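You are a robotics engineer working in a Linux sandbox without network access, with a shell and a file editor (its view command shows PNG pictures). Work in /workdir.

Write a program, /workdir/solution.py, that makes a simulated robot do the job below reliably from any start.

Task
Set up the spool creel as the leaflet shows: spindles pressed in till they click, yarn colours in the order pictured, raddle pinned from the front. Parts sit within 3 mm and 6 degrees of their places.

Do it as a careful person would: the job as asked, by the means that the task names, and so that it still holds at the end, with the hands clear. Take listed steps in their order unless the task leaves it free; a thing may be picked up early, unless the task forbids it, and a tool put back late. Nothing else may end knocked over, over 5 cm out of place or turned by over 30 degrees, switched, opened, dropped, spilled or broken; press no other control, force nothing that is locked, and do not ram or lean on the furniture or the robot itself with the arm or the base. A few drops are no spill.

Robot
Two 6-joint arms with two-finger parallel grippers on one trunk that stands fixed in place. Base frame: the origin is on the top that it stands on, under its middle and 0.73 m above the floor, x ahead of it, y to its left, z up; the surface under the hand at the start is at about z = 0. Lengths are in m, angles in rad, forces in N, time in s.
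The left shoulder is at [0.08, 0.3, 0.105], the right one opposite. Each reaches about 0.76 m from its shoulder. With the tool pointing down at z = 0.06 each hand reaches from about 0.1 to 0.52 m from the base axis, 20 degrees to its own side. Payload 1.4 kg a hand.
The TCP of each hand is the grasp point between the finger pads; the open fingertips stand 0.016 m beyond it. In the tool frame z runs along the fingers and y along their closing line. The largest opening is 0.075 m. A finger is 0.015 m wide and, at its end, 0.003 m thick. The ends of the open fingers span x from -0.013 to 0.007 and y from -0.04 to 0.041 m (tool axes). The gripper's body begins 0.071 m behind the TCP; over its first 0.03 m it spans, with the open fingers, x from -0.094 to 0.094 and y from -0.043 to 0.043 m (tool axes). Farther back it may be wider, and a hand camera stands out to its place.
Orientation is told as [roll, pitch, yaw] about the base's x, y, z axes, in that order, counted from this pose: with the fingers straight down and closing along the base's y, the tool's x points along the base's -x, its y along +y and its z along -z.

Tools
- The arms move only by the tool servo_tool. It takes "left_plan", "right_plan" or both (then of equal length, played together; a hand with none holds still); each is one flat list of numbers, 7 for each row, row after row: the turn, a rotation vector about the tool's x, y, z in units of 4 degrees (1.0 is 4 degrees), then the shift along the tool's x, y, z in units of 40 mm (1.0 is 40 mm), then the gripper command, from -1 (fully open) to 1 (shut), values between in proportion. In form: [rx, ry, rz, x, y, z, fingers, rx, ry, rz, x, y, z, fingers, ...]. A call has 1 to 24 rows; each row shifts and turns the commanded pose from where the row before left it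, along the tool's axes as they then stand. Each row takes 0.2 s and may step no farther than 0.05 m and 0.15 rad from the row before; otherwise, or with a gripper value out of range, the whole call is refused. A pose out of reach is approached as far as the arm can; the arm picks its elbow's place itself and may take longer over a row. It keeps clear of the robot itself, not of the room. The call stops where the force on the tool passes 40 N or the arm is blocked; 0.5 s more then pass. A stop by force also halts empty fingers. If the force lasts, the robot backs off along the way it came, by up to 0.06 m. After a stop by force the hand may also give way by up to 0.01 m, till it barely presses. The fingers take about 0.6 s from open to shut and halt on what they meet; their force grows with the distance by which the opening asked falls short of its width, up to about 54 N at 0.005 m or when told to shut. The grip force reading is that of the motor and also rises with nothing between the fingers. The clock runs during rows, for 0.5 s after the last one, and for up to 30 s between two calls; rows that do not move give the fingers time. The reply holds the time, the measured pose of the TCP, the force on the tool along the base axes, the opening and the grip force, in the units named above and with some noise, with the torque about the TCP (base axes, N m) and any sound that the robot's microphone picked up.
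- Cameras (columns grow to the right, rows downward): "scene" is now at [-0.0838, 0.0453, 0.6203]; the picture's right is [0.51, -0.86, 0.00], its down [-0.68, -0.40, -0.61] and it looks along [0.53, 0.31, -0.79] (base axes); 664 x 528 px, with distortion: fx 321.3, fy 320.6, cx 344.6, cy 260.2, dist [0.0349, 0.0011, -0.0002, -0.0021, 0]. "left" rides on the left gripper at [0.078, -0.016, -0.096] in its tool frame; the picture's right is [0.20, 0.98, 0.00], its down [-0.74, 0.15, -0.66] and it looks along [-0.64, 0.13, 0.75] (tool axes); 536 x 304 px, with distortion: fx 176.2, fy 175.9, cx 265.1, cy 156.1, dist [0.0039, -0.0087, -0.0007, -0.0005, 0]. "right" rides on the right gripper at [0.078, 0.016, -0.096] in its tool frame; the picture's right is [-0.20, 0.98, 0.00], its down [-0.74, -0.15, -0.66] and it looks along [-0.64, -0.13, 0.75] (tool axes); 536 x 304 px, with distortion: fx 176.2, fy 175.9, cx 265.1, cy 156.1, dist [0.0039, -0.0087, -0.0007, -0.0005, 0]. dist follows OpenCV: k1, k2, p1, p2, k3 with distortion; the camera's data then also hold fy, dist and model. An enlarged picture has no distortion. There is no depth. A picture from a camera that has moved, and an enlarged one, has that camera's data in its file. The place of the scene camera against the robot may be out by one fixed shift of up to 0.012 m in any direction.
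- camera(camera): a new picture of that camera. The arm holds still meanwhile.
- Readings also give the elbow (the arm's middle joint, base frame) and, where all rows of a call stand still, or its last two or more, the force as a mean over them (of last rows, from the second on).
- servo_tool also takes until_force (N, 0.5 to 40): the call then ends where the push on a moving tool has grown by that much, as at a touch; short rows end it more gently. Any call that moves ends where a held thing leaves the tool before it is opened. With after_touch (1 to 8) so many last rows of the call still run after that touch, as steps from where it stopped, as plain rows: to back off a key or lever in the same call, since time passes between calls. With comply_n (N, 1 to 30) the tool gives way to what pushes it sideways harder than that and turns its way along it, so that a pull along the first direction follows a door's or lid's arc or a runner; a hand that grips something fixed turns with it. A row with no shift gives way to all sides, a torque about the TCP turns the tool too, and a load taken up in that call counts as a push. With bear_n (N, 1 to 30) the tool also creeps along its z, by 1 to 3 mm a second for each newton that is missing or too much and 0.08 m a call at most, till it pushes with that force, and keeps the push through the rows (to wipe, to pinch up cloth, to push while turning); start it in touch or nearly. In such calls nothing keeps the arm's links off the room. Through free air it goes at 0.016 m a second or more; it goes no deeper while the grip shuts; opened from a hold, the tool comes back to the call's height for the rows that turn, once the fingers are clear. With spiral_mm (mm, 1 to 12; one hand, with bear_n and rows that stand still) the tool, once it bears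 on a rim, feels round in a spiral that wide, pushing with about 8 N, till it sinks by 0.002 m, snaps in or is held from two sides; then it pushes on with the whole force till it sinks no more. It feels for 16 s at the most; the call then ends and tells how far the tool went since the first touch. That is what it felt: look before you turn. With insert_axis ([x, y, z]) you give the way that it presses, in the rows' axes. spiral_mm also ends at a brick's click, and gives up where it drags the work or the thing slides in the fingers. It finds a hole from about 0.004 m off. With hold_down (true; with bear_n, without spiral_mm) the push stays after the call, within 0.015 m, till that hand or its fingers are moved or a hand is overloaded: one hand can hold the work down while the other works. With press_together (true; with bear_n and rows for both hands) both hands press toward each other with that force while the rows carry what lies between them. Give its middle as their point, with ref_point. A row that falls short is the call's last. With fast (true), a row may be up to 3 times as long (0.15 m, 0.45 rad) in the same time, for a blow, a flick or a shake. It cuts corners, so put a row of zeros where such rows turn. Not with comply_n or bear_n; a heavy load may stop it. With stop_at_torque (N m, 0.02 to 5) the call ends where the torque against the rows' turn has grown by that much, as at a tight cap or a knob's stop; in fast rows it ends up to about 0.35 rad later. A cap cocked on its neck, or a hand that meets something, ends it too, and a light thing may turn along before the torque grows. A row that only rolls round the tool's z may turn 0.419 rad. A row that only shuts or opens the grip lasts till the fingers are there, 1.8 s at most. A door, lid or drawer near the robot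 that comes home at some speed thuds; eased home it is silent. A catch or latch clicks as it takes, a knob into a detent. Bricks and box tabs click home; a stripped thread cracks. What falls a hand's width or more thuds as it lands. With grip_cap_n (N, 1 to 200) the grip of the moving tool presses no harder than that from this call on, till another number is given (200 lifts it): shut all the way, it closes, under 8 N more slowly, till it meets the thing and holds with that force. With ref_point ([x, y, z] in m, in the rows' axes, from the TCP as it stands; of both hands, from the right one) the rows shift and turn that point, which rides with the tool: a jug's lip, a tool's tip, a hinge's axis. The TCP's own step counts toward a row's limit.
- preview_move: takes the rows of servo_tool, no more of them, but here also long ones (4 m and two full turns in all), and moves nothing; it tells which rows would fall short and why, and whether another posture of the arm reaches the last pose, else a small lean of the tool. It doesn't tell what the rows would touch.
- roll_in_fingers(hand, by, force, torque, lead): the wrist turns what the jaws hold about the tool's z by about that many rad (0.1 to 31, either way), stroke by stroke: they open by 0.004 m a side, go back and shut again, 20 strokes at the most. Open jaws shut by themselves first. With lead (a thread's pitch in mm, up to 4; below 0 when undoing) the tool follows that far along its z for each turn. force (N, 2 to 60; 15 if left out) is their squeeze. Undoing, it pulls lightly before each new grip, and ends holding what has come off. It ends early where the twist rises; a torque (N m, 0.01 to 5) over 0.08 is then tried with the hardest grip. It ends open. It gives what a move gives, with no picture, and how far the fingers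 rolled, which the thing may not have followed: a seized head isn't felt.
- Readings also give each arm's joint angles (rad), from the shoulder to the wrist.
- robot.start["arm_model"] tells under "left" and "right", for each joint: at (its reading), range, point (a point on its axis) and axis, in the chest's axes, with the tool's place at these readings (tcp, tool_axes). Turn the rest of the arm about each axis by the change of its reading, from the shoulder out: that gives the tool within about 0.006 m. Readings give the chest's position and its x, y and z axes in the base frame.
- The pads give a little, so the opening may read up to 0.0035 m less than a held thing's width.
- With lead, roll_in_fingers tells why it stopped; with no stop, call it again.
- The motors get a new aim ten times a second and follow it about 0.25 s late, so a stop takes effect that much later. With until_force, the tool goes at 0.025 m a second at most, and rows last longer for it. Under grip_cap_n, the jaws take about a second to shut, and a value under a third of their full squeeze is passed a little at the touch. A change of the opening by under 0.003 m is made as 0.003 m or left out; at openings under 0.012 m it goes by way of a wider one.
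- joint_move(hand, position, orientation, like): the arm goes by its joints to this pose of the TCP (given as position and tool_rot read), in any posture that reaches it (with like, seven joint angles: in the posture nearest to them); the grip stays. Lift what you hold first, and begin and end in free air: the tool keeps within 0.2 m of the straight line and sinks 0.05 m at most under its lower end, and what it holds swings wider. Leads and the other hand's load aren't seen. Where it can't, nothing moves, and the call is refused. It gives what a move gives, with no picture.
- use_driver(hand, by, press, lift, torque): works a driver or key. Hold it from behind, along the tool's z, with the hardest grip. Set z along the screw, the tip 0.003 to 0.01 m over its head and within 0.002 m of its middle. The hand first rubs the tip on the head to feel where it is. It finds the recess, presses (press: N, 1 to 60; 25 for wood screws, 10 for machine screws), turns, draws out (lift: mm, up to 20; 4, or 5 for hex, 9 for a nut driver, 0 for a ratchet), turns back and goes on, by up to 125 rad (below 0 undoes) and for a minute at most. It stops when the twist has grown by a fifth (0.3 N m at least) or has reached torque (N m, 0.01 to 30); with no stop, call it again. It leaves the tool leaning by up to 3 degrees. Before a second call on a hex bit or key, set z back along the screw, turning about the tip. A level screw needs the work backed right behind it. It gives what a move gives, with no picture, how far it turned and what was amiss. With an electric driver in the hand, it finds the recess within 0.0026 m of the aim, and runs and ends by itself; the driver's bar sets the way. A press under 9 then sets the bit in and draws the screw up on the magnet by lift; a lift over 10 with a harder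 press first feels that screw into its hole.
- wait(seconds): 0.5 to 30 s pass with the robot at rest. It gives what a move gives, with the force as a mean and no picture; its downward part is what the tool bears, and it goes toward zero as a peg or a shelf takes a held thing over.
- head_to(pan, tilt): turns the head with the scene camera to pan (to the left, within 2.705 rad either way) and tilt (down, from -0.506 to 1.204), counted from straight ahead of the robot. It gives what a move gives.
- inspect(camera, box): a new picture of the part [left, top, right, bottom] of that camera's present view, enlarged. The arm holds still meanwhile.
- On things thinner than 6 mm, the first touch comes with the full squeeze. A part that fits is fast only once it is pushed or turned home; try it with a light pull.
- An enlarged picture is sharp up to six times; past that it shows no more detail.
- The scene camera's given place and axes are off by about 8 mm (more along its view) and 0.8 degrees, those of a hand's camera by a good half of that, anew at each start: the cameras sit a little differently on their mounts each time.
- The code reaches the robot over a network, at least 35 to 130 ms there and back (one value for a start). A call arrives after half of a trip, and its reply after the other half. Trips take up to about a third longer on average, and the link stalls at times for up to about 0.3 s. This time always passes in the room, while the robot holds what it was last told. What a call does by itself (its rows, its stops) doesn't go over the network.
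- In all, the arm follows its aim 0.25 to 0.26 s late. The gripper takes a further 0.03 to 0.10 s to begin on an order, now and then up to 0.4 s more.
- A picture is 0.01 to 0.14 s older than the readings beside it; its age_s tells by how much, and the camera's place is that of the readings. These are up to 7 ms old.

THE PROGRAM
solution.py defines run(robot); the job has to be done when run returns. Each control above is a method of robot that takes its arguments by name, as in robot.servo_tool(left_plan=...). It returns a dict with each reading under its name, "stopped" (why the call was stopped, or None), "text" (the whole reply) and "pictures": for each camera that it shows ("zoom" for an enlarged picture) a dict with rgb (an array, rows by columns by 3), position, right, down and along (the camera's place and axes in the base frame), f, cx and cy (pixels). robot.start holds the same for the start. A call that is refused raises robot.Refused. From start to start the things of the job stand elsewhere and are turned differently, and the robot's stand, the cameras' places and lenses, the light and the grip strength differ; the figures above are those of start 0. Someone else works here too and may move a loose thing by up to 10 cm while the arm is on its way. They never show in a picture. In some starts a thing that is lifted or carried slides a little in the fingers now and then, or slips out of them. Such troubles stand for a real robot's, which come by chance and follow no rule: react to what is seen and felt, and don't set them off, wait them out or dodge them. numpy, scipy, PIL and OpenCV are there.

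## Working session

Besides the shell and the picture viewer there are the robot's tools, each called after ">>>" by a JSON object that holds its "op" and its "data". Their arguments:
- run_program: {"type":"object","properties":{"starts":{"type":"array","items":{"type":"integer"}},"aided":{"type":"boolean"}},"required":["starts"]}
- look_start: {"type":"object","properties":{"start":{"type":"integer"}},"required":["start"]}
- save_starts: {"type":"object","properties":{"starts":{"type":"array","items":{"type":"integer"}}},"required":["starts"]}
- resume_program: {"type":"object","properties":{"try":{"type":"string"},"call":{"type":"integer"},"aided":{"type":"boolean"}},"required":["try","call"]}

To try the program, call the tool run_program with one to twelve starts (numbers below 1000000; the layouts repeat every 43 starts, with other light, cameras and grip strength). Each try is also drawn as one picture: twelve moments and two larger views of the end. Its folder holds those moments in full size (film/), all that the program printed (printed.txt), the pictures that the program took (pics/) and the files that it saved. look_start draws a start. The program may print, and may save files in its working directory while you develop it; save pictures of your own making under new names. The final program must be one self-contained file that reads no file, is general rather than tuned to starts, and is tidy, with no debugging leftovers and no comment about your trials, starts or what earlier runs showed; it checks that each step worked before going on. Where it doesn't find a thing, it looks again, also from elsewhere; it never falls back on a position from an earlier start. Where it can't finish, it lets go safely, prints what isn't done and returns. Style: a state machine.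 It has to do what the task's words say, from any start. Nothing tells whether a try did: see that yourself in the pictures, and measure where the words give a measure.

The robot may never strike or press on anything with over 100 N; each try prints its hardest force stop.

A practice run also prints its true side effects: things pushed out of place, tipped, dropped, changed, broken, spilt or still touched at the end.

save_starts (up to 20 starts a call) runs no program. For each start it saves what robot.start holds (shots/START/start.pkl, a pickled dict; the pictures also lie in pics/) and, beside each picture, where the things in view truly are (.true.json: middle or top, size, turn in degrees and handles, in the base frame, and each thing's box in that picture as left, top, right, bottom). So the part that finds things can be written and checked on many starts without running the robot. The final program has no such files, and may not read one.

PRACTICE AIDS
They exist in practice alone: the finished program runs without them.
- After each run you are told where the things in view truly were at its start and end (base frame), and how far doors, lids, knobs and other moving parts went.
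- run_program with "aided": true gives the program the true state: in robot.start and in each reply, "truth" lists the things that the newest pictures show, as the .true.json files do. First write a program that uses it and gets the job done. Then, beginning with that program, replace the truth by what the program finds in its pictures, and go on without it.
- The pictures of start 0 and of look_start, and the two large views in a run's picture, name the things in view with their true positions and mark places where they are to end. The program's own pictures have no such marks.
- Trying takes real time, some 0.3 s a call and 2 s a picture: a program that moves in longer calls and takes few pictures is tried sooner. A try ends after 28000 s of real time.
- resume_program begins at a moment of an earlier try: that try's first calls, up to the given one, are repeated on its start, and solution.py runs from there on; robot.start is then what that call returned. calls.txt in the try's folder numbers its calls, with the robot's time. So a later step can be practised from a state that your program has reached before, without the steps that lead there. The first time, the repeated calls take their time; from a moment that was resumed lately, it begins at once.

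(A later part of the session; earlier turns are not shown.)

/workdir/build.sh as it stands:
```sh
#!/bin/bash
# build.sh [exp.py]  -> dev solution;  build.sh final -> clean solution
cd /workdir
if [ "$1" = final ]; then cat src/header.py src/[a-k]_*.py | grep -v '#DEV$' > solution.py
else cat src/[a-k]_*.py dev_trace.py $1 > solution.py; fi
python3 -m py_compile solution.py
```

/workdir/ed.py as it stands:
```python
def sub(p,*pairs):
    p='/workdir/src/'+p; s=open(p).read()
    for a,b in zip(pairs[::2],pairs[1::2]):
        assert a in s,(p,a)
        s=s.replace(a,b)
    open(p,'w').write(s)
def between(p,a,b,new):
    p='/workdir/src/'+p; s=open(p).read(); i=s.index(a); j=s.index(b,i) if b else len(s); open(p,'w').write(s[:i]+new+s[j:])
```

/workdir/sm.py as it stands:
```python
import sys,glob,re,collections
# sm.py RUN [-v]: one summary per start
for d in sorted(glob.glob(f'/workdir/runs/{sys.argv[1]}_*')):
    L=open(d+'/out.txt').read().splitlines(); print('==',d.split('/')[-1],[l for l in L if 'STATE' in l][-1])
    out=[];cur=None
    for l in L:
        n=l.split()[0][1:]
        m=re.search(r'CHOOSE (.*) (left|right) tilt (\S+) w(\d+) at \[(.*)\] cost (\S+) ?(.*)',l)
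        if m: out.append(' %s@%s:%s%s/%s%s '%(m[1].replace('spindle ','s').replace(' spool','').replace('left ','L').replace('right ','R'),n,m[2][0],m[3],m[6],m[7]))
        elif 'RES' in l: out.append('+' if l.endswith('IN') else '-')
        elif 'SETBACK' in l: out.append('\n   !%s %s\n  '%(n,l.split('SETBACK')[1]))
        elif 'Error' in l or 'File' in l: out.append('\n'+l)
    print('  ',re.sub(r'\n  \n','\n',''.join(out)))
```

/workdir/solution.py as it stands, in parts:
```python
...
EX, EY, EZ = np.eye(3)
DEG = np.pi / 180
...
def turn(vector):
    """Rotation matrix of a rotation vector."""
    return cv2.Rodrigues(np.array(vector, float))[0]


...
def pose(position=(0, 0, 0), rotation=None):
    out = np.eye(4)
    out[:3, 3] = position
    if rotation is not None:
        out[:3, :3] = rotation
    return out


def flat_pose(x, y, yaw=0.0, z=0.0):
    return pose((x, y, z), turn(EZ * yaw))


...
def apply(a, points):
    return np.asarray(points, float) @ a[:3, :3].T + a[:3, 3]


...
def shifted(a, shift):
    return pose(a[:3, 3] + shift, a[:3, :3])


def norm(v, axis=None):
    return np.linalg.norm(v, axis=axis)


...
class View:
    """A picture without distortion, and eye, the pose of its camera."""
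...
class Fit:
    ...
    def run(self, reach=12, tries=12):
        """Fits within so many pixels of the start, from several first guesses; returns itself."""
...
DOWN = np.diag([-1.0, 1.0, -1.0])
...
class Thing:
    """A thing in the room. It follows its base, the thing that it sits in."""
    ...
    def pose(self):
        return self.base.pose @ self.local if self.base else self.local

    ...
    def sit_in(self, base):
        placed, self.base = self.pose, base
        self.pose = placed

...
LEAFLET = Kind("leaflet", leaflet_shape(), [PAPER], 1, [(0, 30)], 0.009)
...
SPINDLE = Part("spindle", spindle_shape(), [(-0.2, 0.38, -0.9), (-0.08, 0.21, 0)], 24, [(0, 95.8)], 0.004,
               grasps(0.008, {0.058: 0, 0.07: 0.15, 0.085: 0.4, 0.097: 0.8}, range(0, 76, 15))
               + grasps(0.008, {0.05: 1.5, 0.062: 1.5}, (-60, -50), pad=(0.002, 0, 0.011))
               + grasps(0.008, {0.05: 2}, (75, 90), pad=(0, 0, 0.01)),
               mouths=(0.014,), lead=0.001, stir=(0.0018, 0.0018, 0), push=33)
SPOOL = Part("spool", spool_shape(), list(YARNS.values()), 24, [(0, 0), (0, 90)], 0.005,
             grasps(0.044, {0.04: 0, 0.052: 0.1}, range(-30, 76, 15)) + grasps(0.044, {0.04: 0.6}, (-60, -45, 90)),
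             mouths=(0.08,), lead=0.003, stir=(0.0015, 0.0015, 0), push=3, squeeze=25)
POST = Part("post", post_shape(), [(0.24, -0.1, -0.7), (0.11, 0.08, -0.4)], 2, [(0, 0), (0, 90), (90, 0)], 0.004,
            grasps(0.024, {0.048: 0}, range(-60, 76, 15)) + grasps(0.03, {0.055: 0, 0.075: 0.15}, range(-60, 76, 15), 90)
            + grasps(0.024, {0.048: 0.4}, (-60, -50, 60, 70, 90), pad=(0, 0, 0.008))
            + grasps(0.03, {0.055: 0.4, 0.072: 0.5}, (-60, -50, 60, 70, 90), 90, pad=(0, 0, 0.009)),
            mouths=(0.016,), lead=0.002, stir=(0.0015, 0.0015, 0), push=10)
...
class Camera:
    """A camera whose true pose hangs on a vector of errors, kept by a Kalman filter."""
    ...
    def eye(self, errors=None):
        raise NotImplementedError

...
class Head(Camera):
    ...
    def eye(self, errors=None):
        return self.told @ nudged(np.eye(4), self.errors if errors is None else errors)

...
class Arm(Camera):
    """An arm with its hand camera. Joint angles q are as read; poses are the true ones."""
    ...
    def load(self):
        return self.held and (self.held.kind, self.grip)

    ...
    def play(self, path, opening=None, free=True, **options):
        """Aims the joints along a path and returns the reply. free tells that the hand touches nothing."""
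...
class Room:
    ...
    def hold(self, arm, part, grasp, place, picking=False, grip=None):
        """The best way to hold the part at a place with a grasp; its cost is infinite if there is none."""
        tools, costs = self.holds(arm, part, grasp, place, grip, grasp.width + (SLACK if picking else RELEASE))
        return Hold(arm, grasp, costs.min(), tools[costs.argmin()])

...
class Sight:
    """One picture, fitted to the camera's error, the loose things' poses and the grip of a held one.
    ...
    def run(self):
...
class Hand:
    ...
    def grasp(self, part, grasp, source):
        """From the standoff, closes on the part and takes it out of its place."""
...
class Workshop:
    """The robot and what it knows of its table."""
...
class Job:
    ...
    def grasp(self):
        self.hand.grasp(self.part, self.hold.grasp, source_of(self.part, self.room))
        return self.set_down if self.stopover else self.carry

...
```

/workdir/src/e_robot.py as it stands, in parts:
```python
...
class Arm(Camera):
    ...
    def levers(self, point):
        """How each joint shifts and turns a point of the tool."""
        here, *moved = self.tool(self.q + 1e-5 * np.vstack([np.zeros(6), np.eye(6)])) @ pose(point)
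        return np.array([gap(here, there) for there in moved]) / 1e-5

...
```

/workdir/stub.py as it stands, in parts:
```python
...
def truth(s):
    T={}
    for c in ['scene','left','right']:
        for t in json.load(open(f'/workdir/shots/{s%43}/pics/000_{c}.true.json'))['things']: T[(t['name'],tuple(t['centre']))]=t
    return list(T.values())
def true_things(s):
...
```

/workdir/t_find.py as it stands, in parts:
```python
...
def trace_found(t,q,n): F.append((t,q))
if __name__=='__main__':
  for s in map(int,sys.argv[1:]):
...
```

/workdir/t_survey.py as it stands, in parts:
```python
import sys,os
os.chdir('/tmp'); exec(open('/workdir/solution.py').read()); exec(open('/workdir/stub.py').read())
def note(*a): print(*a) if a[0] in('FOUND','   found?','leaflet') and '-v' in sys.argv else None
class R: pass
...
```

>>> {"op": "run_program", "data": {"starts": [1,7,13,22,36,40,15,9]}}

```text
start 1: the program ran to its end; ended at 128 s after 80 calls; force stops 0; side effects: sc spindle0 is still touched; picture: runs/041_start1/film.png
truly, at the start (base frame, m): blue warp spool middle [0.269, 0.616, 0.034], turned -89.0 degrees; orange warp spool middle [0.051, 0.518, 0.034], turned 61.0 degrees; cream warp spool middle [0.372, 0.621, 0.034], turned -70.0 degrees; green warp spool middle [0.042, 0.651, 0.034], turned -163.0 degrees; yellow warp spool middle [0.155, 0.558, 0.034], turned -98.0 degrees; red warp spool middle [0.321, 0.522, 0.034], turned 85.0 degrees; forked post middle [0.126, 0.035, 0.043], turned -140.0 degrees; forked post middle [0.252, -0.169, 0.043], turned 3.0 degrees; raddle middle [0.385, 0.35, 0.025], turned -91.0 degrees; locking pin middle [0.196, -0.043, 0.028], turned -90.0 degrees; locking pin middle [0.196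, -0.097, 0.028], turned -90.0 degrees; spool spindle middle [0.313, 0.08, 0.057], turned -90.0 degrees; spool spindle middle [0.313, 0.01, 0.057], turned -90.0 degrees; spool spindle middle [0.313, -0.06, 0.057], turned -90.0 degrees; spool spindle middle [0.383, 0.08, 0.057], turned -90.0 degrees; spool spindle middle [0.383, 0.01, 0.057], turned -90.0 degrees
truly, at the end (base frame, m): blue warp spool middle [0.269, 0.616, 0.034], turned -89.0 degrees; cream warp spool middle [0.372, 0.621, 0.034], turned -70.0 degrees; green warp spool middle [0.042, 0.651, 0.034], turned -163.0 degrees; red warp spool middle [0.321, 0.522, 0.034], turned 85.0 degrees; forked post middle [0.126, 0.035, 0.043], turned -140.0 degrees; forked post middle [0.252, -0.169, 0.043], turned 3.0 degrees; raddle middle [0.385, 0.35, 0.025], turned -91.0 degrees; locking pin middle [0.196, -0.043, 0.028], turned -90.0 degrees; locking pin middle [0.196, -0.097, 0.028], turned -90.0 degrees; spool spindle middle [0.316, 0.436, 0.064], turned -14.0 degrees; spool spindle middle [0.313, 0.01, 0.057], turned -90.0 degrees; spool spindle middle [0.313, -0.06, 0.057], turned -90.0 degrees; spool spindle middle [0.383, 0.08, 0.057], turned -90.0 degrees; spool spindle middle [0.383, 0.01, 0.057], turned -90.0 degrees; spool spindle middle [0.383, -0.06, 0.057], turned -90.0 degrees; creel base middle [0.258, 0.31, 0.012], turned -90.0 degrees
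Traceback (most recent call last):
  File "solution.py", line 2198, in run
    try: job.run(state)
         ~~~~~~~^^^^^^^
  File "solution.py", line 1926, in run
    state = state()
  File "solution.py", line 2060, in insert
    self.hand.insert(self.seat)
    ~~~~~~~~~~~~~~~~^^^^^^^^^^^
  File "solution.py", line 1724, in insert
    arm.press(home, arm.grip[:3, 3], -goal[:3, 2], kind.push)
    ~~~~~~~~~^^^^^^^^^^^^^^^^^^^^^^^^^^^^^^^^^^^^^^^^^^^^^^^^
  File "solution.py", line 957, in press
    rest, lean = self.joints(goal), self.levers(point)[:, :3] / self.STIFFNESS
                                    ~~~~~~~~~~~~~~~~~~~~~~~~~~^~~~~~~~~~~~~~~~
ValueError: operands could not be broadcast together with shapes (6,3) (6,)

start 7: the program ran to its end; ended at 126 s after 76 calls; force stops 0; side effects: sc spindle3 is still touched; picture: runs/041_start7/film.png
truly, at the start (base frame, m): blue warp spool middle [0.344, 0.68, 0.034], turned -91.0 degrees; orange warp spool middle [0.182, 0.586, 0.034], turned -25.0 degrees; cream warp spool middle [0.423, 0.704, 0.034], turned -125.0 degrees; green warp spool middle [0.185, 0.785, 0.034], turned -74.0 degrees; yellow warp spool middle [0.308, 0.578, 0.034], turned -180.0 degrees; red warp spool middle [0.371, 0.602, 0.034], turned -86.0 degrees; forked post middle [0.148, -0.029, 0.043], turned 52.0 degrees; raddle middle [0.458, 0.36, 0.027], turned -90.0 degrees; locking pin middle [0.246, 0.007, 0.028], turned -90.0 degrees; locking pin middle [0.246, -0.047, 0.028], turned -90.0 degrees; spool spindle middle [0.363, 0.13, 0.057], turned -90.0 degrees; spool spindle middle [0.363, 0.06, 0.057], turned -90.0 degrees; spool spindle middle [0.363, -0.01, 0.057], turned -90.0 degrees; spool spindle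 middle [0.433, 0.13, 0.057], turned -90.0 degrees; spool spindle middle [0.433, 0.06, 0.057], turned -90.0 degrees; spool spindle middle [0.433, -0.01, 0.057], turned -90.0 degrees
truly, at the end (base frame, m): blue warp spool middle [0.344, 0.68, 0.034], turned -91.0 degrees; orange warp spool middle [0.182, 0.586, 0.034], turned -25.0 degrees; cream warp spool middle [0.423, 0.704, 0.034], turned -125.0 degrees; green warp spool middle [0.185, 0.785, 0.034], turned -74.0 degrees; yellow warp spool middle [0.308, 0.578, 0.034], turned -180.0 degrees; red warp spool middle [0.371, 0.602, 0.034], turned -86.0 degrees; forked post middle [0.148, -0.029, 0.043], turned 52.0 degrees; forked post middle [0.166, 0.361, 0.043], turned -54.0 degrees; raddle middle [0.458, 0.36, 0.027], turned -90.0 degrees; locking pin middle [0.246, 0.007, 0.028], turned -90.0 degrees; locking pin middle [0.246, -0.047, 0.028], turned -90.0 degrees; spool spindle middle [0.363, 0.13, 0.057], turned -90.0 degrees; spool spindle middle [0.363, 0.06, 0.057], turned -90.0 degrees; spool spindle middle [0.363, -0.01, 0.057], turned -90.0 degrees; spool spindle middle [0.366, 0.485, 0.064], turned -46.0 degrees; spool spindle middle [0.433, 0.06, 0.057], turned -90.0 degrees
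Traceback (most recent call last):
  File "solution.py", line 2198, in run
    try: job.run(state)
         ~~~~~~~^^^^^^^
  File "solution.py", line 1926, in run
    state = state()
  File "solution.py", line 2060, in insert
    self.hand.insert(self.seat)
    ~~~~~~~~~~~~~~~~^^^^^^^^^^^
  File "solution.py", line 1724, in insert
    arm.press(home, arm.grip[:3, 3], -goal[:3, 2], kind.push)
    ~~~~~~~~~^^^^^^^^^^^^^^^^^^^^^^^^^^^^^^^^^^^^^^^^^^^^^^^^
  File "solution.py", line 957, in press
    rest, lean = self.joints(goal), self.levers(point)[:, :3] / self.STIFFNESS
                                    ~~~~~~~~~~~~~~~~~~~~~~~~~~^~~~~~~~~~~~~~~~
ValueError: operands could not be broadcast together with shapes (6,3) (6,)

start 13: the program ran to its end; ended at 104 s after 60 calls; force stops 0; side effects: sc spindle0 is still touched; picture: runs/041_start13/film.png
truly, at the start (base frame, m): blue warp spool middle [0.33, 0.278, 0.034], turned -102.0 degrees; orange warp spool middle [0.115, 0.159, 0.034], turned -90.0 degrees; cream warp spool middle [0.503, 0.288, 0.034], turned -123.0 degrees; green warp spool middle [0.204, 0.386, 0.034], turned 161.0 degrees; yellow warp spool middle [0.186, 0.192, 0.034], turned -99.0 degrees; red warp spool middle [0.361, 0.18, 0.034], turned -102.0 degrees; forked post middle [0.131, -0.208, 0.043], turned 168.0 degrees; forked post middle [0.118, -0.056, 0.043], turned -23.0 degrees; raddle middle [0.497, -0.027, 0.025], turned -87.0 degrees; locking pin middle [0.246, -0.393, 0.028], turned -90.0 degrees; locking pin middle [0.246, -0.447, 0.028], turned -90.0 degrees; spool spindle middle [0.363, -0.27, 0.057], turned -90.0 degrees; spool spindle middle [0.363, -0.34, 0.057], turned -90.0 degrees; spool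 spindle middle [0.363, -0.41, 0.057], turned -90.0 degrees; spool spindle middle [0.433, -0.27, 0.057], turned -90.0 degrees; spool spindle middle [0.433, -0.34, 0.057], turned -90.0 degrees
truly, at the end (base frame, m): blue warp spool middle [0.33, 0.278, 0.034], turned -102.0 degrees; orange warp spool middle [0.115, 0.159, 0.034], turned -90.0 degrees; cream warp spool middle [0.503, 0.288, 0.034], turned -123.0 degrees; green warp spool middle [0.204, 0.386, 0.034], turned 161.0 degrees; yellow warp spool middle [0.186, 0.192, 0.034], turned -99.0 degrees; red warp spool middle [0.361, 0.18, 0.034], turned -102.0 degrees; forked post middle [0.131, -0.208, 0.043], turned 168.0 degrees; forked post middle [0.118, -0.056, 0.043], turned -23.0 degrees; raddle middle [0.497, -0.027, 0.025], turned -87.0 degrees; locking pin middle [0.246, -0.447, 0.028], turned -90.0 degrees; spool spindle middle [0.366, 0.085, 0.066], turned -30.0 degrees; creel base middle [0.308, -0.04, 0.012], turned -90.0 degrees; purple warp spool middle [0.233, 0.28, 0.034], turned -90.0 degrees; pink warp spool middle [0.323, 0.355, 0.034], turned -90.0 degrees; spool creel leaflet middle [0.625, -0.048, 0.133], turned -91.0 degrees
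Traceback (most recent call last):
  File "solution.py", line 2198, in run
    try: job.run(state)
         ~~~~~~~^^^^^^^
  File "solution.py", line 1926, in run
    state = state()
  File "solution.py", line 2060, in insert
    self.hand.insert(self.seat)
    ~~~~~~~~~~~~~~~~^^^^^^^^^^^
  File "solution.py", line 1724, in insert
    arm.press(home, arm.grip[:3, 3], -goal[:3, 2], kind.push)
    ~~~~~~~~~^^^^^^^^^^^^^^^^^^^^^^^^^^^^^^^^^^^^^^^^^^^^^^^^
  File "solution.py", line 957, in press
    rest, lean = self.joints(goal), self.levers(point)[:, :3] / self.STIFFNESS
                                    ~~~~~~~~~~~~~~~~~~~~~~~~~~^~~~~~~~~~~~~~~~
ValueError: operands could not be broadcast together with shapes (6,3) (6,)

start 22: the program ran to its end; ended at 111 s after 64 calls; force stops 0; side effects: sc spindle3 is still touched; picture: runs/041_start22/film.png
truly, at the start (base frame, m): blue warp spool middle [0.312, 0.674, 0.034], turned -97.0 degrees; orange warp spool middle [0.104, 0.508, 0.034], turned -55.0 degrees; cream warp spool middle [0.409, 0.722, 0.034], turned -64.0 degrees; green warp spool middle [0.136, 0.684, 0.034], turned -76.0 degrees; yellow warp spool middle [0.315, 0.588, 0.034], turned -76.0 degrees; red warp spool middle [0.409, 0.572, 0.034], turned -95.0 degrees; forked post middle [0.362, -0.103, 0.043], turned 1.0 degrees; forked post middle [0.314, 0.015, 0.043], turned -51.0 degrees; raddle middle [0.458, 0.36, 0.027], turned -90.0 degrees; locking pin middle [0.246, 0.007, 0.028], turned -90.0 degrees; locking pin middle [0.246, -0.047, 0.028], turned -90.0 degrees; spool spindle middle [0.363, 0.13, 0.057], turned -90.0 degrees; spool spindle middle [0.363, 0.06, 0.057], turned -90.0 degrees; spool spindle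 middle [0.363, -0.01, 0.057], turned -90.0 degrees; spool spindle middle [0.433, 0.13, 0.057], turned -90.0 degrees; spool spindle middle [0.433, 0.06, 0.057], turned -90.0 degrees
truly, at the end (base frame, m): blue warp spool middle [0.312, 0.674, 0.034], turned -97.0 degrees; orange warp spool middle [0.104, 0.508, 0.034], turned -55.0 degrees; cream warp spool middle [0.409, 0.722, 0.034], turned -64.0 degrees; green warp spool middle [0.136, 0.684, 0.034], turned -76.0 degrees; yellow warp spool middle [0.315, 0.588, 0.034], turned -76.0 degrees; red warp spool middle [0.409, 0.572, 0.034], turned -95.0 degrees; forked post middle [0.362, -0.103, 0.043], turned 1.0 degrees; forked post middle [0.314, 0.015, 0.043], turned -51.0 degrees; raddle middle [0.458, 0.36, 0.027], turned -90.0 degrees; locking pin middle [0.246, 0.007, 0.028], turned -90.0 degrees; locking pin middle [0.246, -0.047, 0.028], turned -90.0 degrees; spool spindle middle [0.363, 0.13, 0.057], turned -90.0 degrees; spool spindle middle [0.363, 0.06, 0.057], turned -90.0 degrees; spool spindle middle [0.363, -0.01, 0.057], turned -90.0 degrees; spool spindle middle [0.365, 0.485, 0.064], turned -45.0 degrees; spool spindle middle [0.433, 0.06, 0.057], turned -90.0 degrees
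Traceback (most recent call last):
  File "solution.py", line 2198, in run
    try: job.run(state)
         ~~~~~~~^^^^^^^
  File "solution.py", line 1926, in run
    state = state()
  File "solution.py", line 2060, in insert
    self.hand.insert(self.seat)
    ~~~~~~~~~~~~~~~~^^^^^^^^^^^
  File "solution.py", line 1724, in insert
    arm.press(home, arm.grip[:3, 3], -goal[:3, 2], kind.push)
    ~~~~~~~~~^^^^^^^^^^^^^^^^^^^^^^^^^^^^^^^^^^^^^^^^^^^^^^^^
  File "solution.py", line 957, in press
    rest, lean = self.joints(goal), self.levers(point)[:, :3] / self.STIFFNESS
                                    ~~~~~~~~~~~~~~~~~~~~~~~~~~^~~~~~~~~~~~~~~~
ValueError: operands could not be broadcast together with shapes (6,3) (6,)

start 36: the program ran to its end; ended at 113 s after 61 calls; force stops 0; side effects: sc spindle3 is still touched; picture: runs/041_start36/film.png
truly, at the start (base frame, m): blue warp spool middle [0.305, 0.681, 0.034], turned -81.0 degrees; orange warp spool middle [0.138, 0.5, 0.034], turned 71.0 degrees; cream warp spool middle [0.398, 0.685, 0.034], turned -103.0 degrees; green warp spool middle [0.136, 0.639, 0.034], turned -75.0 degrees; yellow warp spool middle [0.275, 0.593, 0.034], turned 94.0 degrees; red warp spool middle [0.385, 0.613, 0.034], turned -101.0 degrees; forked post middle [0.38, -0.092, 0.043], turned -66.0 degrees; forked post middle [0.141, 0.039, 0.012], turned 37.0 degrees; raddle middle [0.458, 0.36, 0.027], turned -90.0 degrees; locking pin middle [0.246, 0.007, 0.028], turned -90.0 degrees; locking pin middle [0.246, -0.047, 0.028], turned -90.0 degrees; spool spindle middle [0.363, 0.13, 0.057], turned -90.0 degrees; spool spindle middle [0.363, 0.06, 0.057], turned -90.0 degrees; spool spindle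 middle [0.363, -0.01, 0.057], turned -90.0 degrees; spool spindle middle [0.433, 0.13, 0.057], turned -90.0 degrees; spool spindle middle [0.433, 0.06, 0.057], turned -90.0 degrees
truly, at the end (base frame, m): blue warp spool middle [0.305, 0.681, 0.034], turned -81.0 degrees; orange warp spool middle [0.138, 0.5, 0.034], turned 71.0 degrees; cream warp spool middle [0.398, 0.685, 0.034], turned -103.0 degrees; green warp spool middle [0.136, 0.639, 0.034], turned -75.0 degrees; yellow warp spool middle [0.275, 0.593, 0.034], turned 94.0 degrees; red warp spool middle [0.385, 0.613, 0.034], turned -101.0 degrees; forked post middle [0.38, -0.092, 0.043], turned -66.0 degrees; forked post middle [0.141, 0.039, 0.012], turned 37.0 degrees; raddle middle [0.458, 0.36, 0.027], turned -90.0 degrees; locking pin middle [0.246, 0.007, 0.028], turned -90.0 degrees; locking pin middle [0.246, -0.047, 0.028], turned -90.0 degrees; spool spindle middle [0.363, 0.13, 0.057], turned -90.0 degrees; spool spindle middle [0.363, 0.06, 0.057], turned -90.0 degrees; spool spindle middle [0.363, -0.01, 0.057], turned -90.0 degrees; spool spindle middle [0.366, 0.485, 0.064], turned -45.0 degrees; spool spindle middle [0.433, 0.06, 0.057], turned -90.0 degrees
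Traceback (most recent call last):
  File "solution.py", line 2198, in run
    try: job.run(state)
         ~~~~~~~^^^^^^^
  File "solution.py", line 1926, in run
    state = state()
  File "solution.py", line 2060, in insert
    self.hand.insert(self.seat)
    ~~~~~~~~~~~~~~~~^^^^^^^^^^^
  File "solution.py", line 1724, in insert
    arm.press(home, arm.grip[:3, 3], -goal[:3, 2], kind.push)
    ~~~~~~~~~^^^^^^^^^^^^^^^^^^^^^^^^^^^^^^^^^^^^^^^^^^^^^^^^
  File "solution.py", line 957, in press
    rest, lean = self.joints(goal), self.levers(point)[:, :3] / self.STIFFNESS
                                    ~~~~~~~~~~~~~~~~~~~~~~~~~~^~~~~~~~~~~~~~~~
ValueError: operands could not be broadcast together with shapes (6,3) (6,)

start 40: the program ran to its end; ended at 130 s after 70 calls; force stops 0; side effects: sc spindle0 is still touched; picture: runs/041_start40/film.png
truly, at the start (base frame, m): blue warp spool middle [0.275, 0.714, 0.034], turned -56.0 degrees; orange warp spool middle [0.105, 0.528, 0.034], turned -106.0 degrees; cream warp spool middle [0.342, 0.785, 0.034], turned -82.0 degrees; green warp spool middle [0.109, 0.778, 0.034], turned -118.0 degrees; yellow warp spool middle [0.287, 0.64, 0.034], turned -175.0 degrees; red warp spool middle [0.355, 0.669, 0.034], turned -73.0 degrees; forked post middle [0.137, -0.074, 0.043], turned 155.0 degrees; forked post middle [0.484, 0.067, 0.043], turned 179.0 degrees; raddle middle [0.408, 0.41, 0.027], turned -90.0 degrees; locking pin middle [0.196, 0.057, 0.028], turned -90.0 degrees; locking pin middle [0.196, 0.003, 0.028], turned -90.0 degrees; spool spindle middle [0.313, 0.18, 0.057], turned -90.0 degrees; spool spindle middle [0.313, 0.11, 0.057], turned -90.0 degrees; spool spindle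 middle [0.313, 0.04, 0.057], turned -90.0 degrees; spool spindle middle [0.383, 0.18, 0.057], turned -90.0 degrees; spool spindle middle [0.383, 0.11, 0.057], turned -90.0 degrees
truly, at the end (base frame, m): orange warp spool middle [0.105, 0.528, 0.034], turned -106.0 degrees; cream warp spool middle [0.342, 0.785, 0.034], turned -82.0 degrees; green warp spool middle [0.109, 0.778, 0.034], turned -118.0 degrees; yellow warp spool middle [0.287, 0.64, 0.034], turned -175.0 degrees; red warp spool middle [0.355, 0.669, 0.034], turned -73.0 degrees; forked post middle [0.137, -0.074, 0.043], turned 155.0 degrees; forked post middle [0.484, 0.067, 0.043], turned 179.0 degrees; raddle middle [0.408, 0.41, 0.027], turned -90.0 degrees; locking pin middle [0.196, 0.057, 0.028], turned -90.0 degrees; locking pin middle [0.196, 0.003, 0.028], turned -90.0 degrees; spool spindle middle [0.316, 0.535, 0.064], turned -14.0 degrees; spool spindle middle [0.313, 0.11, 0.057], turned -90.0 degrees; spool spindle middle [0.313, 0.04, 0.057], turned -90.0 degrees; spool spindle middle [0.383, 0.18, 0.057], turned -90.0 degrees; spool spindle middle [0.383, 0.11, 0.057], turned -90.0 degrees; spool spindle middle [0.383, 0.04, 0.057], turned -90.0 degrees
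Traceback (most recent call last):
  File "solution.py", line 2198, in run
    try: job.run(state)
         ~~~~~~~^^^^^^^
  File "solution.py", line 1926, in run
    state = state()
  File "solution.py", line 2060, in insert
    self.hand.insert(self.seat)
    ~~~~~~~~~~~~~~~~^^^^^^^^^^^
  File "solution.py", line 1724, in insert
    arm.press(home, arm.grip[:3, 3], -goal[:3, 2], kind.push)
    ~~~~~~~~~^^^^^^^^^^^^^^^^^^^^^^^^^^^^^^^^^^^^^^^^^^^^^^^^
  File "solution.py", line 957, in press
    rest, lean = self.joints(goal), self.levers(point)[:, :3] / self.STIFFNESS
                                    ~~~~~~~~~~~~~~~~~~~~~~~~~~^~~~~~~~~~~~~~~~
ValueError: operands could not be broadcast together with shapes (6,3) (6,)

start 15: the program ran to its end; ended at 120 s after 65 calls; force stops 0; side effects: sc spindle0 is still touched; picture: runs/041_start15/film.png
truly, at the start (base frame, m): blue warp spool middle [0.328, 0.436, 0.034], turned -33.0 degrees; cream warp spool middle [0.51, 0.432, 0.034], turned -72.0 degrees; green warp spool middle [0.233, 0.513, 0.034], turned -112.0 degrees; yellow warp spool middle [0.236, 0.355, 0.034], turned -110.0 degrees; red warp spool middle [0.409, 0.357, 0.034], turned -75.0 degrees; forked post middle [0.318, -0.083, 0.012], turned 116.0 degrees; forked post middle [0.32, -0.298, 0.043], turned -88.0 degrees; raddle middle [0.458, 0.11, 0.027], turned -90.0 degrees; locking pin middle [0.246, -0.243, 0.028], turned -90.0 degrees; locking pin middle [0.246, -0.297, 0.028], turned -90.0 degrees; spool spindle middle [0.363, -0.12, 0.057], turned -90.0 degrees; spool spindle middle [0.363, -0.19, 0.057], turned -90.0 degrees; spool spindle middle [0.363, -0.26, 0.057], turned -90.0 degrees; spool spindle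 middle [0.433, -0.12, 0.057], turned -90.0 degrees; spool spindle middle [0.433, -0.19, 0.057], turned -90.0 degrees; spool spindle middle [0.433, -0.26, 0.057], turned -90.0 degrees
truly, at the end (base frame, m): blue warp spool middle [0.328, 0.436, 0.034], turned -33.0 degrees; orange warp spool middle [0.159, 0.353, 0.034], turned -91.0 degrees; cream warp spool middle [0.51, 0.432, 0.034], turned -72.0 degrees; green warp spool middle [0.233, 0.513, 0.034], turned -112.0 degrees; yellow warp spool middle [0.236, 0.355, 0.034], turned -110.0 degrees; red warp spool middle [0.409, 0.357, 0.034], turned -75.0 degrees; forked post middle [0.318, -0.083, 0.012], turned 116.0 degrees; forked post middle [0.32, -0.298, 0.043], turned -88.0 degrees; raddle middle [0.458, 0.11, 0.027], turned -90.0 degrees; locking pin middle [0.246, -0.243, 0.028], turned -90.0 degrees; locking pin middle [0.246, -0.297, 0.028], turned -90.0 degrees; spool spindle middle [0.367, 0.235, 0.064], turned -45.0 degrees; spool spindle middle [0.363, -0.19, 0.057], turned -90.0 degrees; spool spindle middle [0.363, -0.26, 0.057], turned -90.0 degrees; spool spindle middle [0.433, -0.12, 0.057], turned -90.0 degrees; spool spindle middle [0.433, -0.19, 0.057], turned -90.0 degrees
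Traceback (most recent call last):
  File "solution.py", line 2198, in run
    try: job.run(state)
         ~~~~~~~^^^^^^^
  File "solution.py", line 1926, in run
    state = state()
  File "solution.py", line 2060, in insert
    self.hand.insert(self.seat)
    ~~~~~~~~~~~~~~~~^^^^^^^^^^^
  File "solution.py", line 1724, in insert
    arm.press(home, arm.grip[:3, 3], -goal[:3, 2], kind.push)
    ~~~~~~~~~^^^^^^^^^^^^^^^^^^^^^^^^^^^^^^^^^^^^^^^^^^^^^^^^
  File "solution.py", line 957, in press
    rest, lean = self.joints(goal), self.levers(point)[:, :3] / self.STIFFNESS
                                    ~~~~~~~~~~~~~~~~~~~~~~~~~~^~~~~~~~~~~~~~~~
ValueError: operands could not be broadcast together with shapes (6,3) (6,)

start 9: the program ran to its end; ended at 112 s after 64 calls; force stops 0; side effects: sc spindle3 is still touched; picture: runs/041_start9/film.png
truly, at the start (base frame, m): blue warp spool middle [0.322, 0.078, 0.034], turned -79.0 degrees; orange warp spool middle [0.103, -0.07, 0.034], turned -110.0 degrees; cream warp spool middle [0.48, 0.005, 0.034], turned -64.0 degrees; green warp spool middle [0.159, 0.05, 0.034], turned -88.0 degrees; yellow warp spool middle [0.329, -0.022, 0.034], turned -85.0 degrees; red warp spool middle [0.396, -0.01, 0.034], turned -91.0 degrees; forked post middle [0.152, -0.169, 0.043], turned -20.0 degrees; forked post middle [0.148, -0.426, 0.043], turned 131.0 degrees; raddle middle [0.431, -0.24, 0.025], turned -94.0 degrees; locking pin middle [0.246, -0.593, 0.028], turned -90.0 degrees; locking pin middle [0.246, -0.647, 0.028], turned -90.0 degrees; spool spindle middle [0.363, -0.47, 0.057], turned -90.0 degrees; spool spindle middle [0.363, -0.54, 0.057], turned -90.0 degrees; spool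 spindle middle [0.363, -0.61, 0.057], turned -90.0 degrees; spool spindle middle [0.433, -0.47, 0.057], turned -90.0 degrees; spool spindle middle [0.433, -0.54, 0.057], turned -90.0 degrees
truly, at the end (base frame, m): blue warp spool middle [0.322, 0.078, 0.034], turned -79.0 degrees; orange warp spool middle [0.103, -0.07, 0.034], turned -110.0 degrees; cream warp spool middle [0.48, 0.005, 0.034], turned -64.0 degrees; green warp spool middle [0.159, 0.05, 0.034], turned -88.0 degrees; yellow warp spool middle [0.329, -0.022, 0.034], turned -85.0 degrees; red warp spool middle [0.396, -0.01, 0.034], turned -91.0 degrees; forked post middle [0.152, -0.169, 0.043], turned -20.0 degrees; forked post middle [0.148, -0.426, 0.043], turned 131.0 degrees; raddle middle [0.431, -0.24, 0.025], turned -94.0 degrees; locking pin middle [0.246, -0.593, 0.028], turned -90.0 degrees; locking pin middle [0.246, -0.647, 0.028], turned -90.0 degrees; spool spindle middle [0.363, -0.61, 0.057], turned -90.0 degrees; spool spindle middle [0.366, -0.114, 0.064], turned -45.0 degrees; creel base middle [0.308, -0.24, 0.012], turned -90.0 degrees; purple warp spool middle [0.233, 0.08, 0.034], turned -90.0 degrees; pink warp spool middle [0.323, 0.155, 0.034], turned -90.0 degrees
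Traceback (most recent call last):
  File "solution.py", line 2198, in run
    try: job.run(state)
         ~~~~~~~^^^^^^^
  File "solution.py", line 1926, in run
    state = state()
  File "solution.py", line 2060, in insert
    self.hand.insert(self.seat)
    ~~~~~~~~~~~~~~~~^^^^^^^^^^^
  File "solution.py", line 1724, in insert
    arm.press(home, arm.grip[:3, 3], -goal[:3, 2], kind.push)
    ~~~~~~~~~^^^^^^^^^^^^^^^^^^^^^^^^^^^^^^^^^^^^^^^^^^^^^^^^
  File "solution.py", line 957, in press
    rest, lean = self.joints(goal), self.levers(point)[:, :3] / self.STIFFNESS
                                    ~~~~~~~~~~~~~~~~~~~~~~~~~~^~~~~~~~~~~~~~~~
ValueError: operands could not be broadcast together with shapes (6,3) (6,)
```

```bash
cd /workdir; rm -rf runs/041*/pics; python3 - <<'E'
from ed import *
sub('e_robot.py','self.levers(point)[:, :3] / self.STIFFNESS','self.levers(point)[:, :3] / self.STIFFNESS[:, None]')
E
./build.sh; cat fake.py | cut -c1-200; python3 sm.py 041; grep -h pre-close runs/041*/out.txt | cut -c1-120
```

```text
"""Kinematic stand-in for the robot, to catch plain coding errors: python3 fake.py START"""
import sys,os,pickle,runpy,numpy as np
from scipy.spatial.transform import Rotation as Rot
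s=int(sys.argv[1]); os.makedirs(f'/tmp/fake_start{s}',exist_ok=True); os.chdir(f'/tmp/fake_start{s}')
D=np.diag([-1.,1,-1])
class Robot:
    class Refused(Exception): pass
    def __init__(r): r.start=pickle.load(open(f'/workdir/shots/{s}/start.pkl','rb')); r.now={k:v for k,v in r.start.items() if k not in('pictures','arm_model')}
    def servo_tool(r,**kw):
        for side in('left','right'):
            if side+'_plan' in kw:
                rows=np.array(kw[side+'_plan']).reshape(-1,7); assert len(rows)<=24 and np.abs(rows[:,6]).max()<=1
                p=np.array(r.now[side+'_position']); R=Rot.from_euler('xyz',r.now[side+'_tool_rot']).as_matrix()@D
                for w in rows: p=p+R@w[3:6]*.04; R=R@Rot.from_rotvec(np.radians(w[:3]*4)).as_matrix()
                r.now[side+'_position']=list(p); r.now[side+'_tool_rot']=list(Rot.from_matrix(R@D).as_euler('xyz')); r.now[side+'_opening']=(1-rows[-1,6])*.0375
        return dict(r.now)
    def wait(r,**kw): return dict(r.now)
    head_to=wait
    def camera(r,camera): return {'pictures':r.start['pictures']}
    def inspect(r,camera,box):
        d=dict(r.start['pictures'][camera]); k=d['rgb'].shape[1]/(box[2]-box[0]); d.update(f=d['f']*k,cx=(d['cx']-box[0])*k,cy=(d['cy']-box[1])*k,rgb=d['rgb']*0+100)
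        return {'pictures':{'zoom':d}}
runpy.run_path('/workdir/solution.py')['run'](Robot())
== 041_start1 [63 113s] STATE insert cpu 58 wall 298 mem 307
[56 101s] pre-close [-0.78 -0.22 -0.12 -2.63  5.65  0.97] [ 0.28 69.81  4.  ]
[36 78s] pre-close [0.21 0.34 0.12 0.74 3.33 0.38] [ 0.07 70.13  4.  ]
[46 97s] pre-close [ 0.21 -0.48 -0.74  1.67  3.92  3.34] [ 0.31 69.83  4.  ]
[45 88s] pre-close [-0.69 -0.05 -0.82  2.28  2.99  1.95] [-0.05 70.32  4.  ]
[43 90s] pre-close [-0.21 -0.82 -0.17  1.47  4.28  2.22] [ 0.44 70.01  4.  ]
[51 105s] pre-close [ 0.    0.86 -0.55 -1.53  3.52 -2.  ] [-0.13 70.45  4.  ]
[49 93s] pre-close [-0.66 -0.1   0.44  1.4   2.92  3.94] [ 0.12 70.21  4.  ]
[42 88s] pre-close [-0.07  0.25 -0.11 -2.53  1.5  -2.02] [ 0.45 70.25  4.  ]Traceback (most recent call last):
  File "/workdir/sm.py", line 7, in <module>
    n=l.split()[0][1:]
      ~~~~~~~~~^^^
IndexError: list index out of range
```

```bash
cd /workdir; sed -i 's/^        n=l.split()\[0\]\[1:\]/        n=(l.split()+["  "])[0][1:]/' sm.py; python3 - <<'E'
exec(open('stub.py').read().split('def true_things')[0])
for s in (2,15,36):
    for t in truth(s):
        if 'post' in t['name'] and t['tilt']: print(s,{k:v for k,v in t.items() if k!='box'})
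import collections
print([ (s,sum('post' in t['name'] for t in truth(s)),sum('warp' in t['name'] for t in truth(s))) for s in range(43) if sum('post' in t['name'] for t in truth(s))!=2 or sum('warp' in t['name'] for t in truth(s))<6])
print(collections.Counter(t['name'] for t in truth(0)))
E
grep -h -E "FOUND post " runs/041_start{15,36}/out.txt
```

```text
2 {'name': 'forked post', 'centre': [0.331, 0.01, 0.015], 'size': [0.024, 0.03, 0.086], 'yaw': -65.0, 'tilt': 90, 'foot_top_z': [0.0, 0.03]}
15 {'name': 'forked post', 'centre': [0.318, -0.083, 0.012], 'size': [0.024, 0.03, 0.086], 'yaw': 116.0, 'tilt': 90, 'foot_top_z': [0.0, 0.024]}
36 {'name': 'forked post', 'centre': [0.141, 0.039, 0.012], 'size': [0.024, 0.03, 0.086], 'yaw': 37.0, 'tilt': 90, 'foot_top_z': [0.0, 0.024]}
[(7, 1, 6), (15, 2, 5), (17, 2, 5), (32, 1, 6), (37, 2, 5)]
Counter({'spool spindle': 5, 'forked post': 2, 'locking pin': 2, 'blue warp spool': 1, 'orange warp spool': 1, 'cream warp spool': 1, 'green warp spool': 1, 'yellow warp spool': 1, 'red warp spool': 1, 'raddle': 1})
[18 22s] FOUND post holder 0.88 [ 239. -158.    9.] yaw 0  
[18 22s] FOUND post 0.88 [ 317. -307.   43.] yaw 2  
[18 22s] FOUND post 0.70 [314. -92.  12.] yaw 94 lying 
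[18 22s] FOUND post holder 0.94 [233. 105.   9.] yaw 1  
[18 22s] FOUND post 0.89 [375. -88.  43.] yaw 24  
[18 22s] FOUND post 0.68 [132.  40.  12.] yaw -54 lying 
```

```bash
cd /workdir; cat > sim.py <<'E'
"""Kinematic stand-in with perfect sight, for the planner and the state machine: python3 sim.py S... [-v] [-k spindles,spools]"""
import sys,os,io,contextlib
os.makedirs(f'/tmp/sim{os.getpid()}',exist_ok=True); os.chdir(f'/tmp/sim{os.getpid()}'); exec(open('/workdir/solution.py').read()); exec(open('/workdir/stub.py').read())
LOG=[]
def note(*a):
    if '-v' in sys.argv: print(*a,file=sys.stderr)
    if a[0]=='CHOOSE': LOG.append('%s:%s%s/%s%s'%(a[1].replace('spindle ','s').replace(' spool','').replace('left ','L').replace('right ','R'),a[2][0],a[3].split()[1],a[4][5:],a[5]))
    if a[0]=='SETBACK': LOG.append('!(%s: %s)'%(a[1],a[2]))
save_job=lambda *a: None; trace_sight=lambda *a: None
class Robot:
    class Refused(Exception): pass
    def __init__(r,s): r.start=pickle.load(open(f'/workdir/shots/{s}/start.pkl','rb')); r.now={k:v for k,v in r.start.items() if k not in('pictures','arm_model')}; r.now['stopped']=None; r.now['text']=''; r.rows=0
    def servo_tool(r,**kw):
        for side in('left','right'):
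            if side+'_plan' in kw:
                rows=np.array(kw[side+'_plan']).reshape(-1,7); assert len(rows)<=24 and np.abs(rows[:,6]).max()<=1; r.rows+=len(rows)+2.5
                p=np.array(r.now[side+'_position']); R=Rotation.from_euler('xyz',r.now[side+'_tool_rot']).as_matrix()@DOWN
                for w in rows: p=p+R@w[3:6]*.04; R=R@turn(np.radians(w[:3]*4))
                r.now[side+'_position']=list(p); r.now[side+'_tool_rot']=list(Rotation.from_matrix(R@DOWN).as_euler('xyz'))
                w=(1-rows[-1,6])*.0375; r.now[side+'_opening']=w if w>0 else r.job.hold.grasp.width-0.001
        return dict(r.now)
Arm.STICKING=Arm.STICKING*0+1e-9
def _press(s,*a): s.clicked=s.held.kind is SPINDLE
_real_press=Arm.press
def press(s,goal,point,direction,most):
    q=s.q; _real_press(s,goal,point,direction,most); s.play([q]*8); s.clicked=s.held.kind is SPINDLE
Arm.press=press
Camera.picture=lambda s,*a: View(np.zeros((4,4,3),np.uint8),s.f,s.centre,s.eye())
Camera.mosaic=Camera.picture
def srun(s):
    s.support=collections.defaultdict(lambda:1.0,{t:1.0 for t in s.things}); s.count=collections.defaultdict(lambda:100,{t:100 for t in s.things}); s.fit=type('F',(),{'x':np.zeros(s.used.sum())}); return s
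Sight.run=srun; Sight.keep=lambda s: None; Sight.agrees=lambda s: True; Arm.fit_fingers=lambda s,v: True; Sight.share=lambda s,t:1
class NoClutter:
    def distance(c,p): return np.minimum(norm(p-c.B[:3,3]-(0.03,-0.64,0.0),1),norm(p-c.B[:3,3]-(0.13,-0.64,0.0),1))-0.11
def lying(k,x,y,yaw): r=POST.rests[k]; return Thing(POST,pose((x,y,0),turn(EZ*yaw*DEG))@shifted(r,-apply(r,POST.middle)*(1,1,0)))
def world(s):
    B,T=true_things(s); T.append(Thing(LEAFLET,B@flat_pose(0.195,0)@LEAFLET.rests[0]))
    def spool(c,p): T.append(Thing(SPOOL,p)); T[-1].colour=c
    spool('purple',B@flat_pose(-.075,.32)); spool('pink',B@flat_pose(.015,.395))
    if s in(15,17,37): spool('orange',B@flat_pose(-.149,.243))
    T+={2:[lying(1,.331,.01,L2)],15:[lying(2,.318,-.083,94)],36:[lying(2,.141,.039,-54)],7:[Thing(POST,flat_pose(.166,.361,36*DEG))],32:[Thing(POST,flat_pose(*P32))]}.get(s,[])
    for t in T:
        for b in T:
            if any(k is t.kind and norm((b.pose@p)[:3,3]-t.pose[:3,3])<0.003 for k,p in b.kind.slots): t.sit_in(b)
    return B,T
L2=-65; P32=(.16,.40,0)
def find_board(w):
    B,T=world(S); w.room.things+=T; w.board=T[0]; w.colours=['blue','orange','cream','green','yellow','red']; w.room.clutter=NoClutter(); w.room.clutter.B=B; return True
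Workshop.find_board=find_board; Workshop.review=lambda *a: None
if __name__=='__main__':
  for S in [int(a) for a in sys.argv[1:] if a[0]!='-']:
    LOG.clear(); r=Robot(S); t0=time.time(); job=r.job=Job(r); out=io.StringIO()
    with contextlib.redirect_stdout(out): job.run(job.survey)
    bad=[l for l in LOG if '!' in l or 'via' in l or float(l.split('/')[1])>6] if '-a' not in sys.argv else LOG
    print(S,'%.0fs'%(time.time()-t0),'sim%.0f'%(r.rows*.2),out.getvalue().splitlines()[-1][:60],' '.join(k+('x%d'%n if n>1 else '') for k,n in collections.Counter(bad).items()),flush=True)
E
python3 t_survey.py 2 32 -v | grep -E "FOUND post |^[0-9]" | cut -c1-100 & python3 sim.py 0 -a 2>&1 | tail -12; wait
```

```text
0 25s sim718 Not done: right pin s1:l15/1.6 s3:l15/1.2 s5:l15/1.2 s2:l45/1.2 s4:l30/1.2 s6:l30/1.2 blue:l30/1.6 cream:l45/1.9 yellow:l30/1.6 orange:l30/1.5 green:l30/1.5 red:l45/2.2 Lpost:l15/1.6 Rpost:l30/1.8 raddle:l-0/2.7 Lpin:l-60/6.0 Rpin:r90/5.6 !(carry: there is no clear way)x7 !(set_down: there is no place to put the pin down)x2 !(give_up: there is no place to put the pin down)
FOUND post holder 0.92 [235. -40.   9.] yaw 0  
FOUND post 0.83 [568. -76.  43.] yaw 72  
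FOUND post 0.75 [323.  18.  15.] yaw 25 lying 
2 48s ['blue', 'orange', 'cream', 'green', 'yellow', 'red'] {'base': 1, 'leaflet': 1, 'post holder':
FOUND post holder 0.93 [241. 103.   9.] yaw 0  
FOUND post 0.92 [186. 372.  43.] yaw 176  
FOUND post 0.76 [301.   6.  43.] yaw 92  
32 41s ['blue', 'orange', 'cream', 'green', 'yellow', 'red'] {'base': 1, 'leaflet': 1, 'post holder'
```

```bash
cd /workdir; sed -i 's/^L2=-65; P32=(.16,.40,0)/L2=25; P32=(.192,.37,176*DEG)/' sim.py; (python3 sim.py $(seq 1 2 42) > /tmp/o1.txt 2>&1 & python3 sim.py $(seq 2 2 42) > /tmp/o2.txt 2>&1; wait); sort -n /tmp/o1.txt /tmp/o2.txt | cut -c1-260
```

```text
1 28s sim734 Not done: right pin !(carry: there is no clear way)x7 !(set_down: there is no place to put the pin down)x2 !(give_up: there is no place to put the pin down)
2 15s sim570 Not done: right post, raddle, left pin, right pin Lpost:l60/3.3via !(plan: no grasp gets a part to the right post)x9
3 19s sim728 Not done: left pin !(plan: no grasp gets a part to the left pin)x9
4 23s sim713 Not done: right pin Lpin:l-60/6.3 !(carry: there is no clear way)x7 !(set_down: there is no place to put the pin down)x2 !(give_up: there is no place to put the pin down)
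5 42s sim700 Not done: left pin, right pin Lpost:l-0/4.5via !(plan: no grasp gets a part to the left pin)x9 !(plan: no grasp gets a part to the right pin)x8
6 17s sim695 Not done: left pin !(plan: no grasp gets a part to the left pin)x9
7 22s sim720 Not done: right pin !(carry: there is no clear way)x7 !(set_down: there is no place to put the pin down)x2 !(give_up: there is no place to put the pin down)
8 28s sim713 Not done: right pin raddle:l-15/6.2 !(carry: there is no clear way)x7 !(set_down: there is no place to put the pin down)x2 !(give_up: there is no place to put the pin down)
9 13s sim714 The creel is set up. Rpin:r-60/6.5
10 16s sim620 Not done: raddle, left pin, right pin !(plan: no grasp gets a part to the raddle)x9
11 27s sim692 Not done: right pin !(carry: there is no clear way)x7 !(set_down: there is no place to put the pin down)x2 !(give_up: there is no place to put the pin down)
12 27s sim724 Not done: right pin !(carry: there is no clear way)x7 !(set_down: there is no place to put the pin down)x2 !(give_up: there is no place to put the pin down)
13 16s sim623 Not done: raddle, left pin, right pin !(plan: no grasp gets a part to the cream spool) !(plan: no grasp gets a part to the raddle)x9
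14 23s sim713 Not done: right pin Lpin:l-60/6.1 !(carry: there is no clear way)x7 !(set_down: there is no place to put the pin down)x2 !(give_up: there is no place to put the pin down)
15 16s sim571 Not done: right post, raddle, left pin, right pin Lpost:l60/3.3via !(plan: no grasp gets a part to the right post)x9
16 20s sim643 Not done: raddle, left pin, right pin Lpost:r15/3.4via !(plan: no grasp gets a part to the raddle)x9
17 19s sim674 Not done: left pin !(plan: no grasp gets a part to the left pin)x9
18 24s sim725 Not done: right pin !(carry: there is no clear way)x7 !(set_down: there is no place to put the pin down)x2 !(give_up: there is no place to put the pin down)
19 29s sim701 Not done: right pin Lpin:r80/7.7 Rpin:r80/8.2 !(carry: there is no clear way)x7 !(set_down: there is no place to put the pin down)x2 !(give_up: there is no place to put the pin down)
20 25s sim724 Not done: right pin !(carry: there is no clear way)x7 !(set_down: there is no place to put the pin down)x2 !(give_up: there is no place to put the pin down)
21 30s sim737 Not done: right pin !(carry: there is no clear way)x7 !(set_down: there is no place to put the pin down)x2 !(give_up: there is no place to put the pin down)
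22 26s sim721 Not done: right pin !(carry: there is no clear way)x7 !(set_down: there is no place to put the pin down)x2 !(give_up: there is no place to put the pin down)
23 24s sim708 Not done: right pin !(carry: there is no clear way)x7 !(set_down: there is no place to put the pin down)x2 !(give_up: there is no place to put the pin down)
24 13s sim558 Not done: right post, raddle, left pin, right pin !(plan: no grasp gets a part to the right post)x9
25 20s sim669 Not done: raddle, left pin, right pin Lpost:r30/3.7via !(plan: no grasp gets a part to the raddle)x9
26 30s sim700 Not done: right pin !(carry: there is no clear way)x7 !(set_down: there is no place to put the pin down)x2 !(give_up: there is no place to put the pin down)
27 25s sim692 Not done: left pin, right pin !(plan: no grasp gets a part to the left pin) Rpin:r90/6.1 !(carry: there is no clear way)x7 !(set_down: there is no place to put the pin down)x2 !(give_up: there is no place to put the pin down)
28 14s sim596 Not done: raddle, left pin, right pin !(plan: no grasp gets a part to the raddle)x9
29 12s sim471 Not done: cream spool, left post, right post, raddle, left p !(plan: no grasp gets a part to the cream spool)x9
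30 25s sim720 Not done: right pin !(carry: there is no clear way)x7 !(set_down: there is no place to put the pin down)x2 !(give_up: there is no place to put the pin down)
31 30s sim699 Not done: right pin !(carry: there is no clear way)x7 !(set_down: there is no place to put the pin down)x2 !(give_up: there is no place to put the pin down)
32 15s sim593 Not done: raddle, left pin, right pin !(plan: no grasp gets a part to the raddle)x9
33 19s sim682 Not done: left pin !(plan: no grasp gets a part to the left pin)x9
34 30s sim727 Not done: right pin !(carry: there is no clear way)x7 !(set_down: there is no place to put the pin down)x2 !(give_up: there is no place to put the pin down)
35 40s sim702 Not done: left pin, right pin Lpin:r80/8.0 !(carry: there is no clear way)x7 !(set_down: there is no place to put the pin down)x2 !(give_up: there is no place to put the pin down)
36 13s sim551 Not done: right post, raddle, left pin, right pin !(plan: no grasp gets a part to the right post)x9
37 27s sim710 Not done: right pin Lpin:r80/7.7 Rpin:r80/8.2 !(carry: there is no clear way)x7 !(set_down: there is no place to put the pin down)x2 !(give_up: there is no place to put the pin down)
38 30s sim728 Not done: right pin Lpin:r80/7.7 Rpin:r80/8.2 !(carry: there is no clear way)x7 !(set_down: there is no place to put the pin down)x2 !(give_up: there is no place to put the pin down)
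39 22s sim728 Not done: right pin Lpin:l-60/6.3 !(carry: there is no clear way)x7 !(set_down: there is no place to put the pin down)x2 !(give_up: there is no place to put the pin down)
40 35s sim753 Not done: right pin !(carry: there is no clear way)x10 Rpin:r100/6.4 !(set_down: there is no place to put the pin down)x2 !(give_up: there is no place to put the pin down)
41 14s sim614 Not done: raddle, left pin, right pin !(plan: no grasp gets a part to the raddle)x9
42 16s sim634 Not done: raddle, left pin, right pin !(plan: no grasp gets a part to the raddle)x9
```

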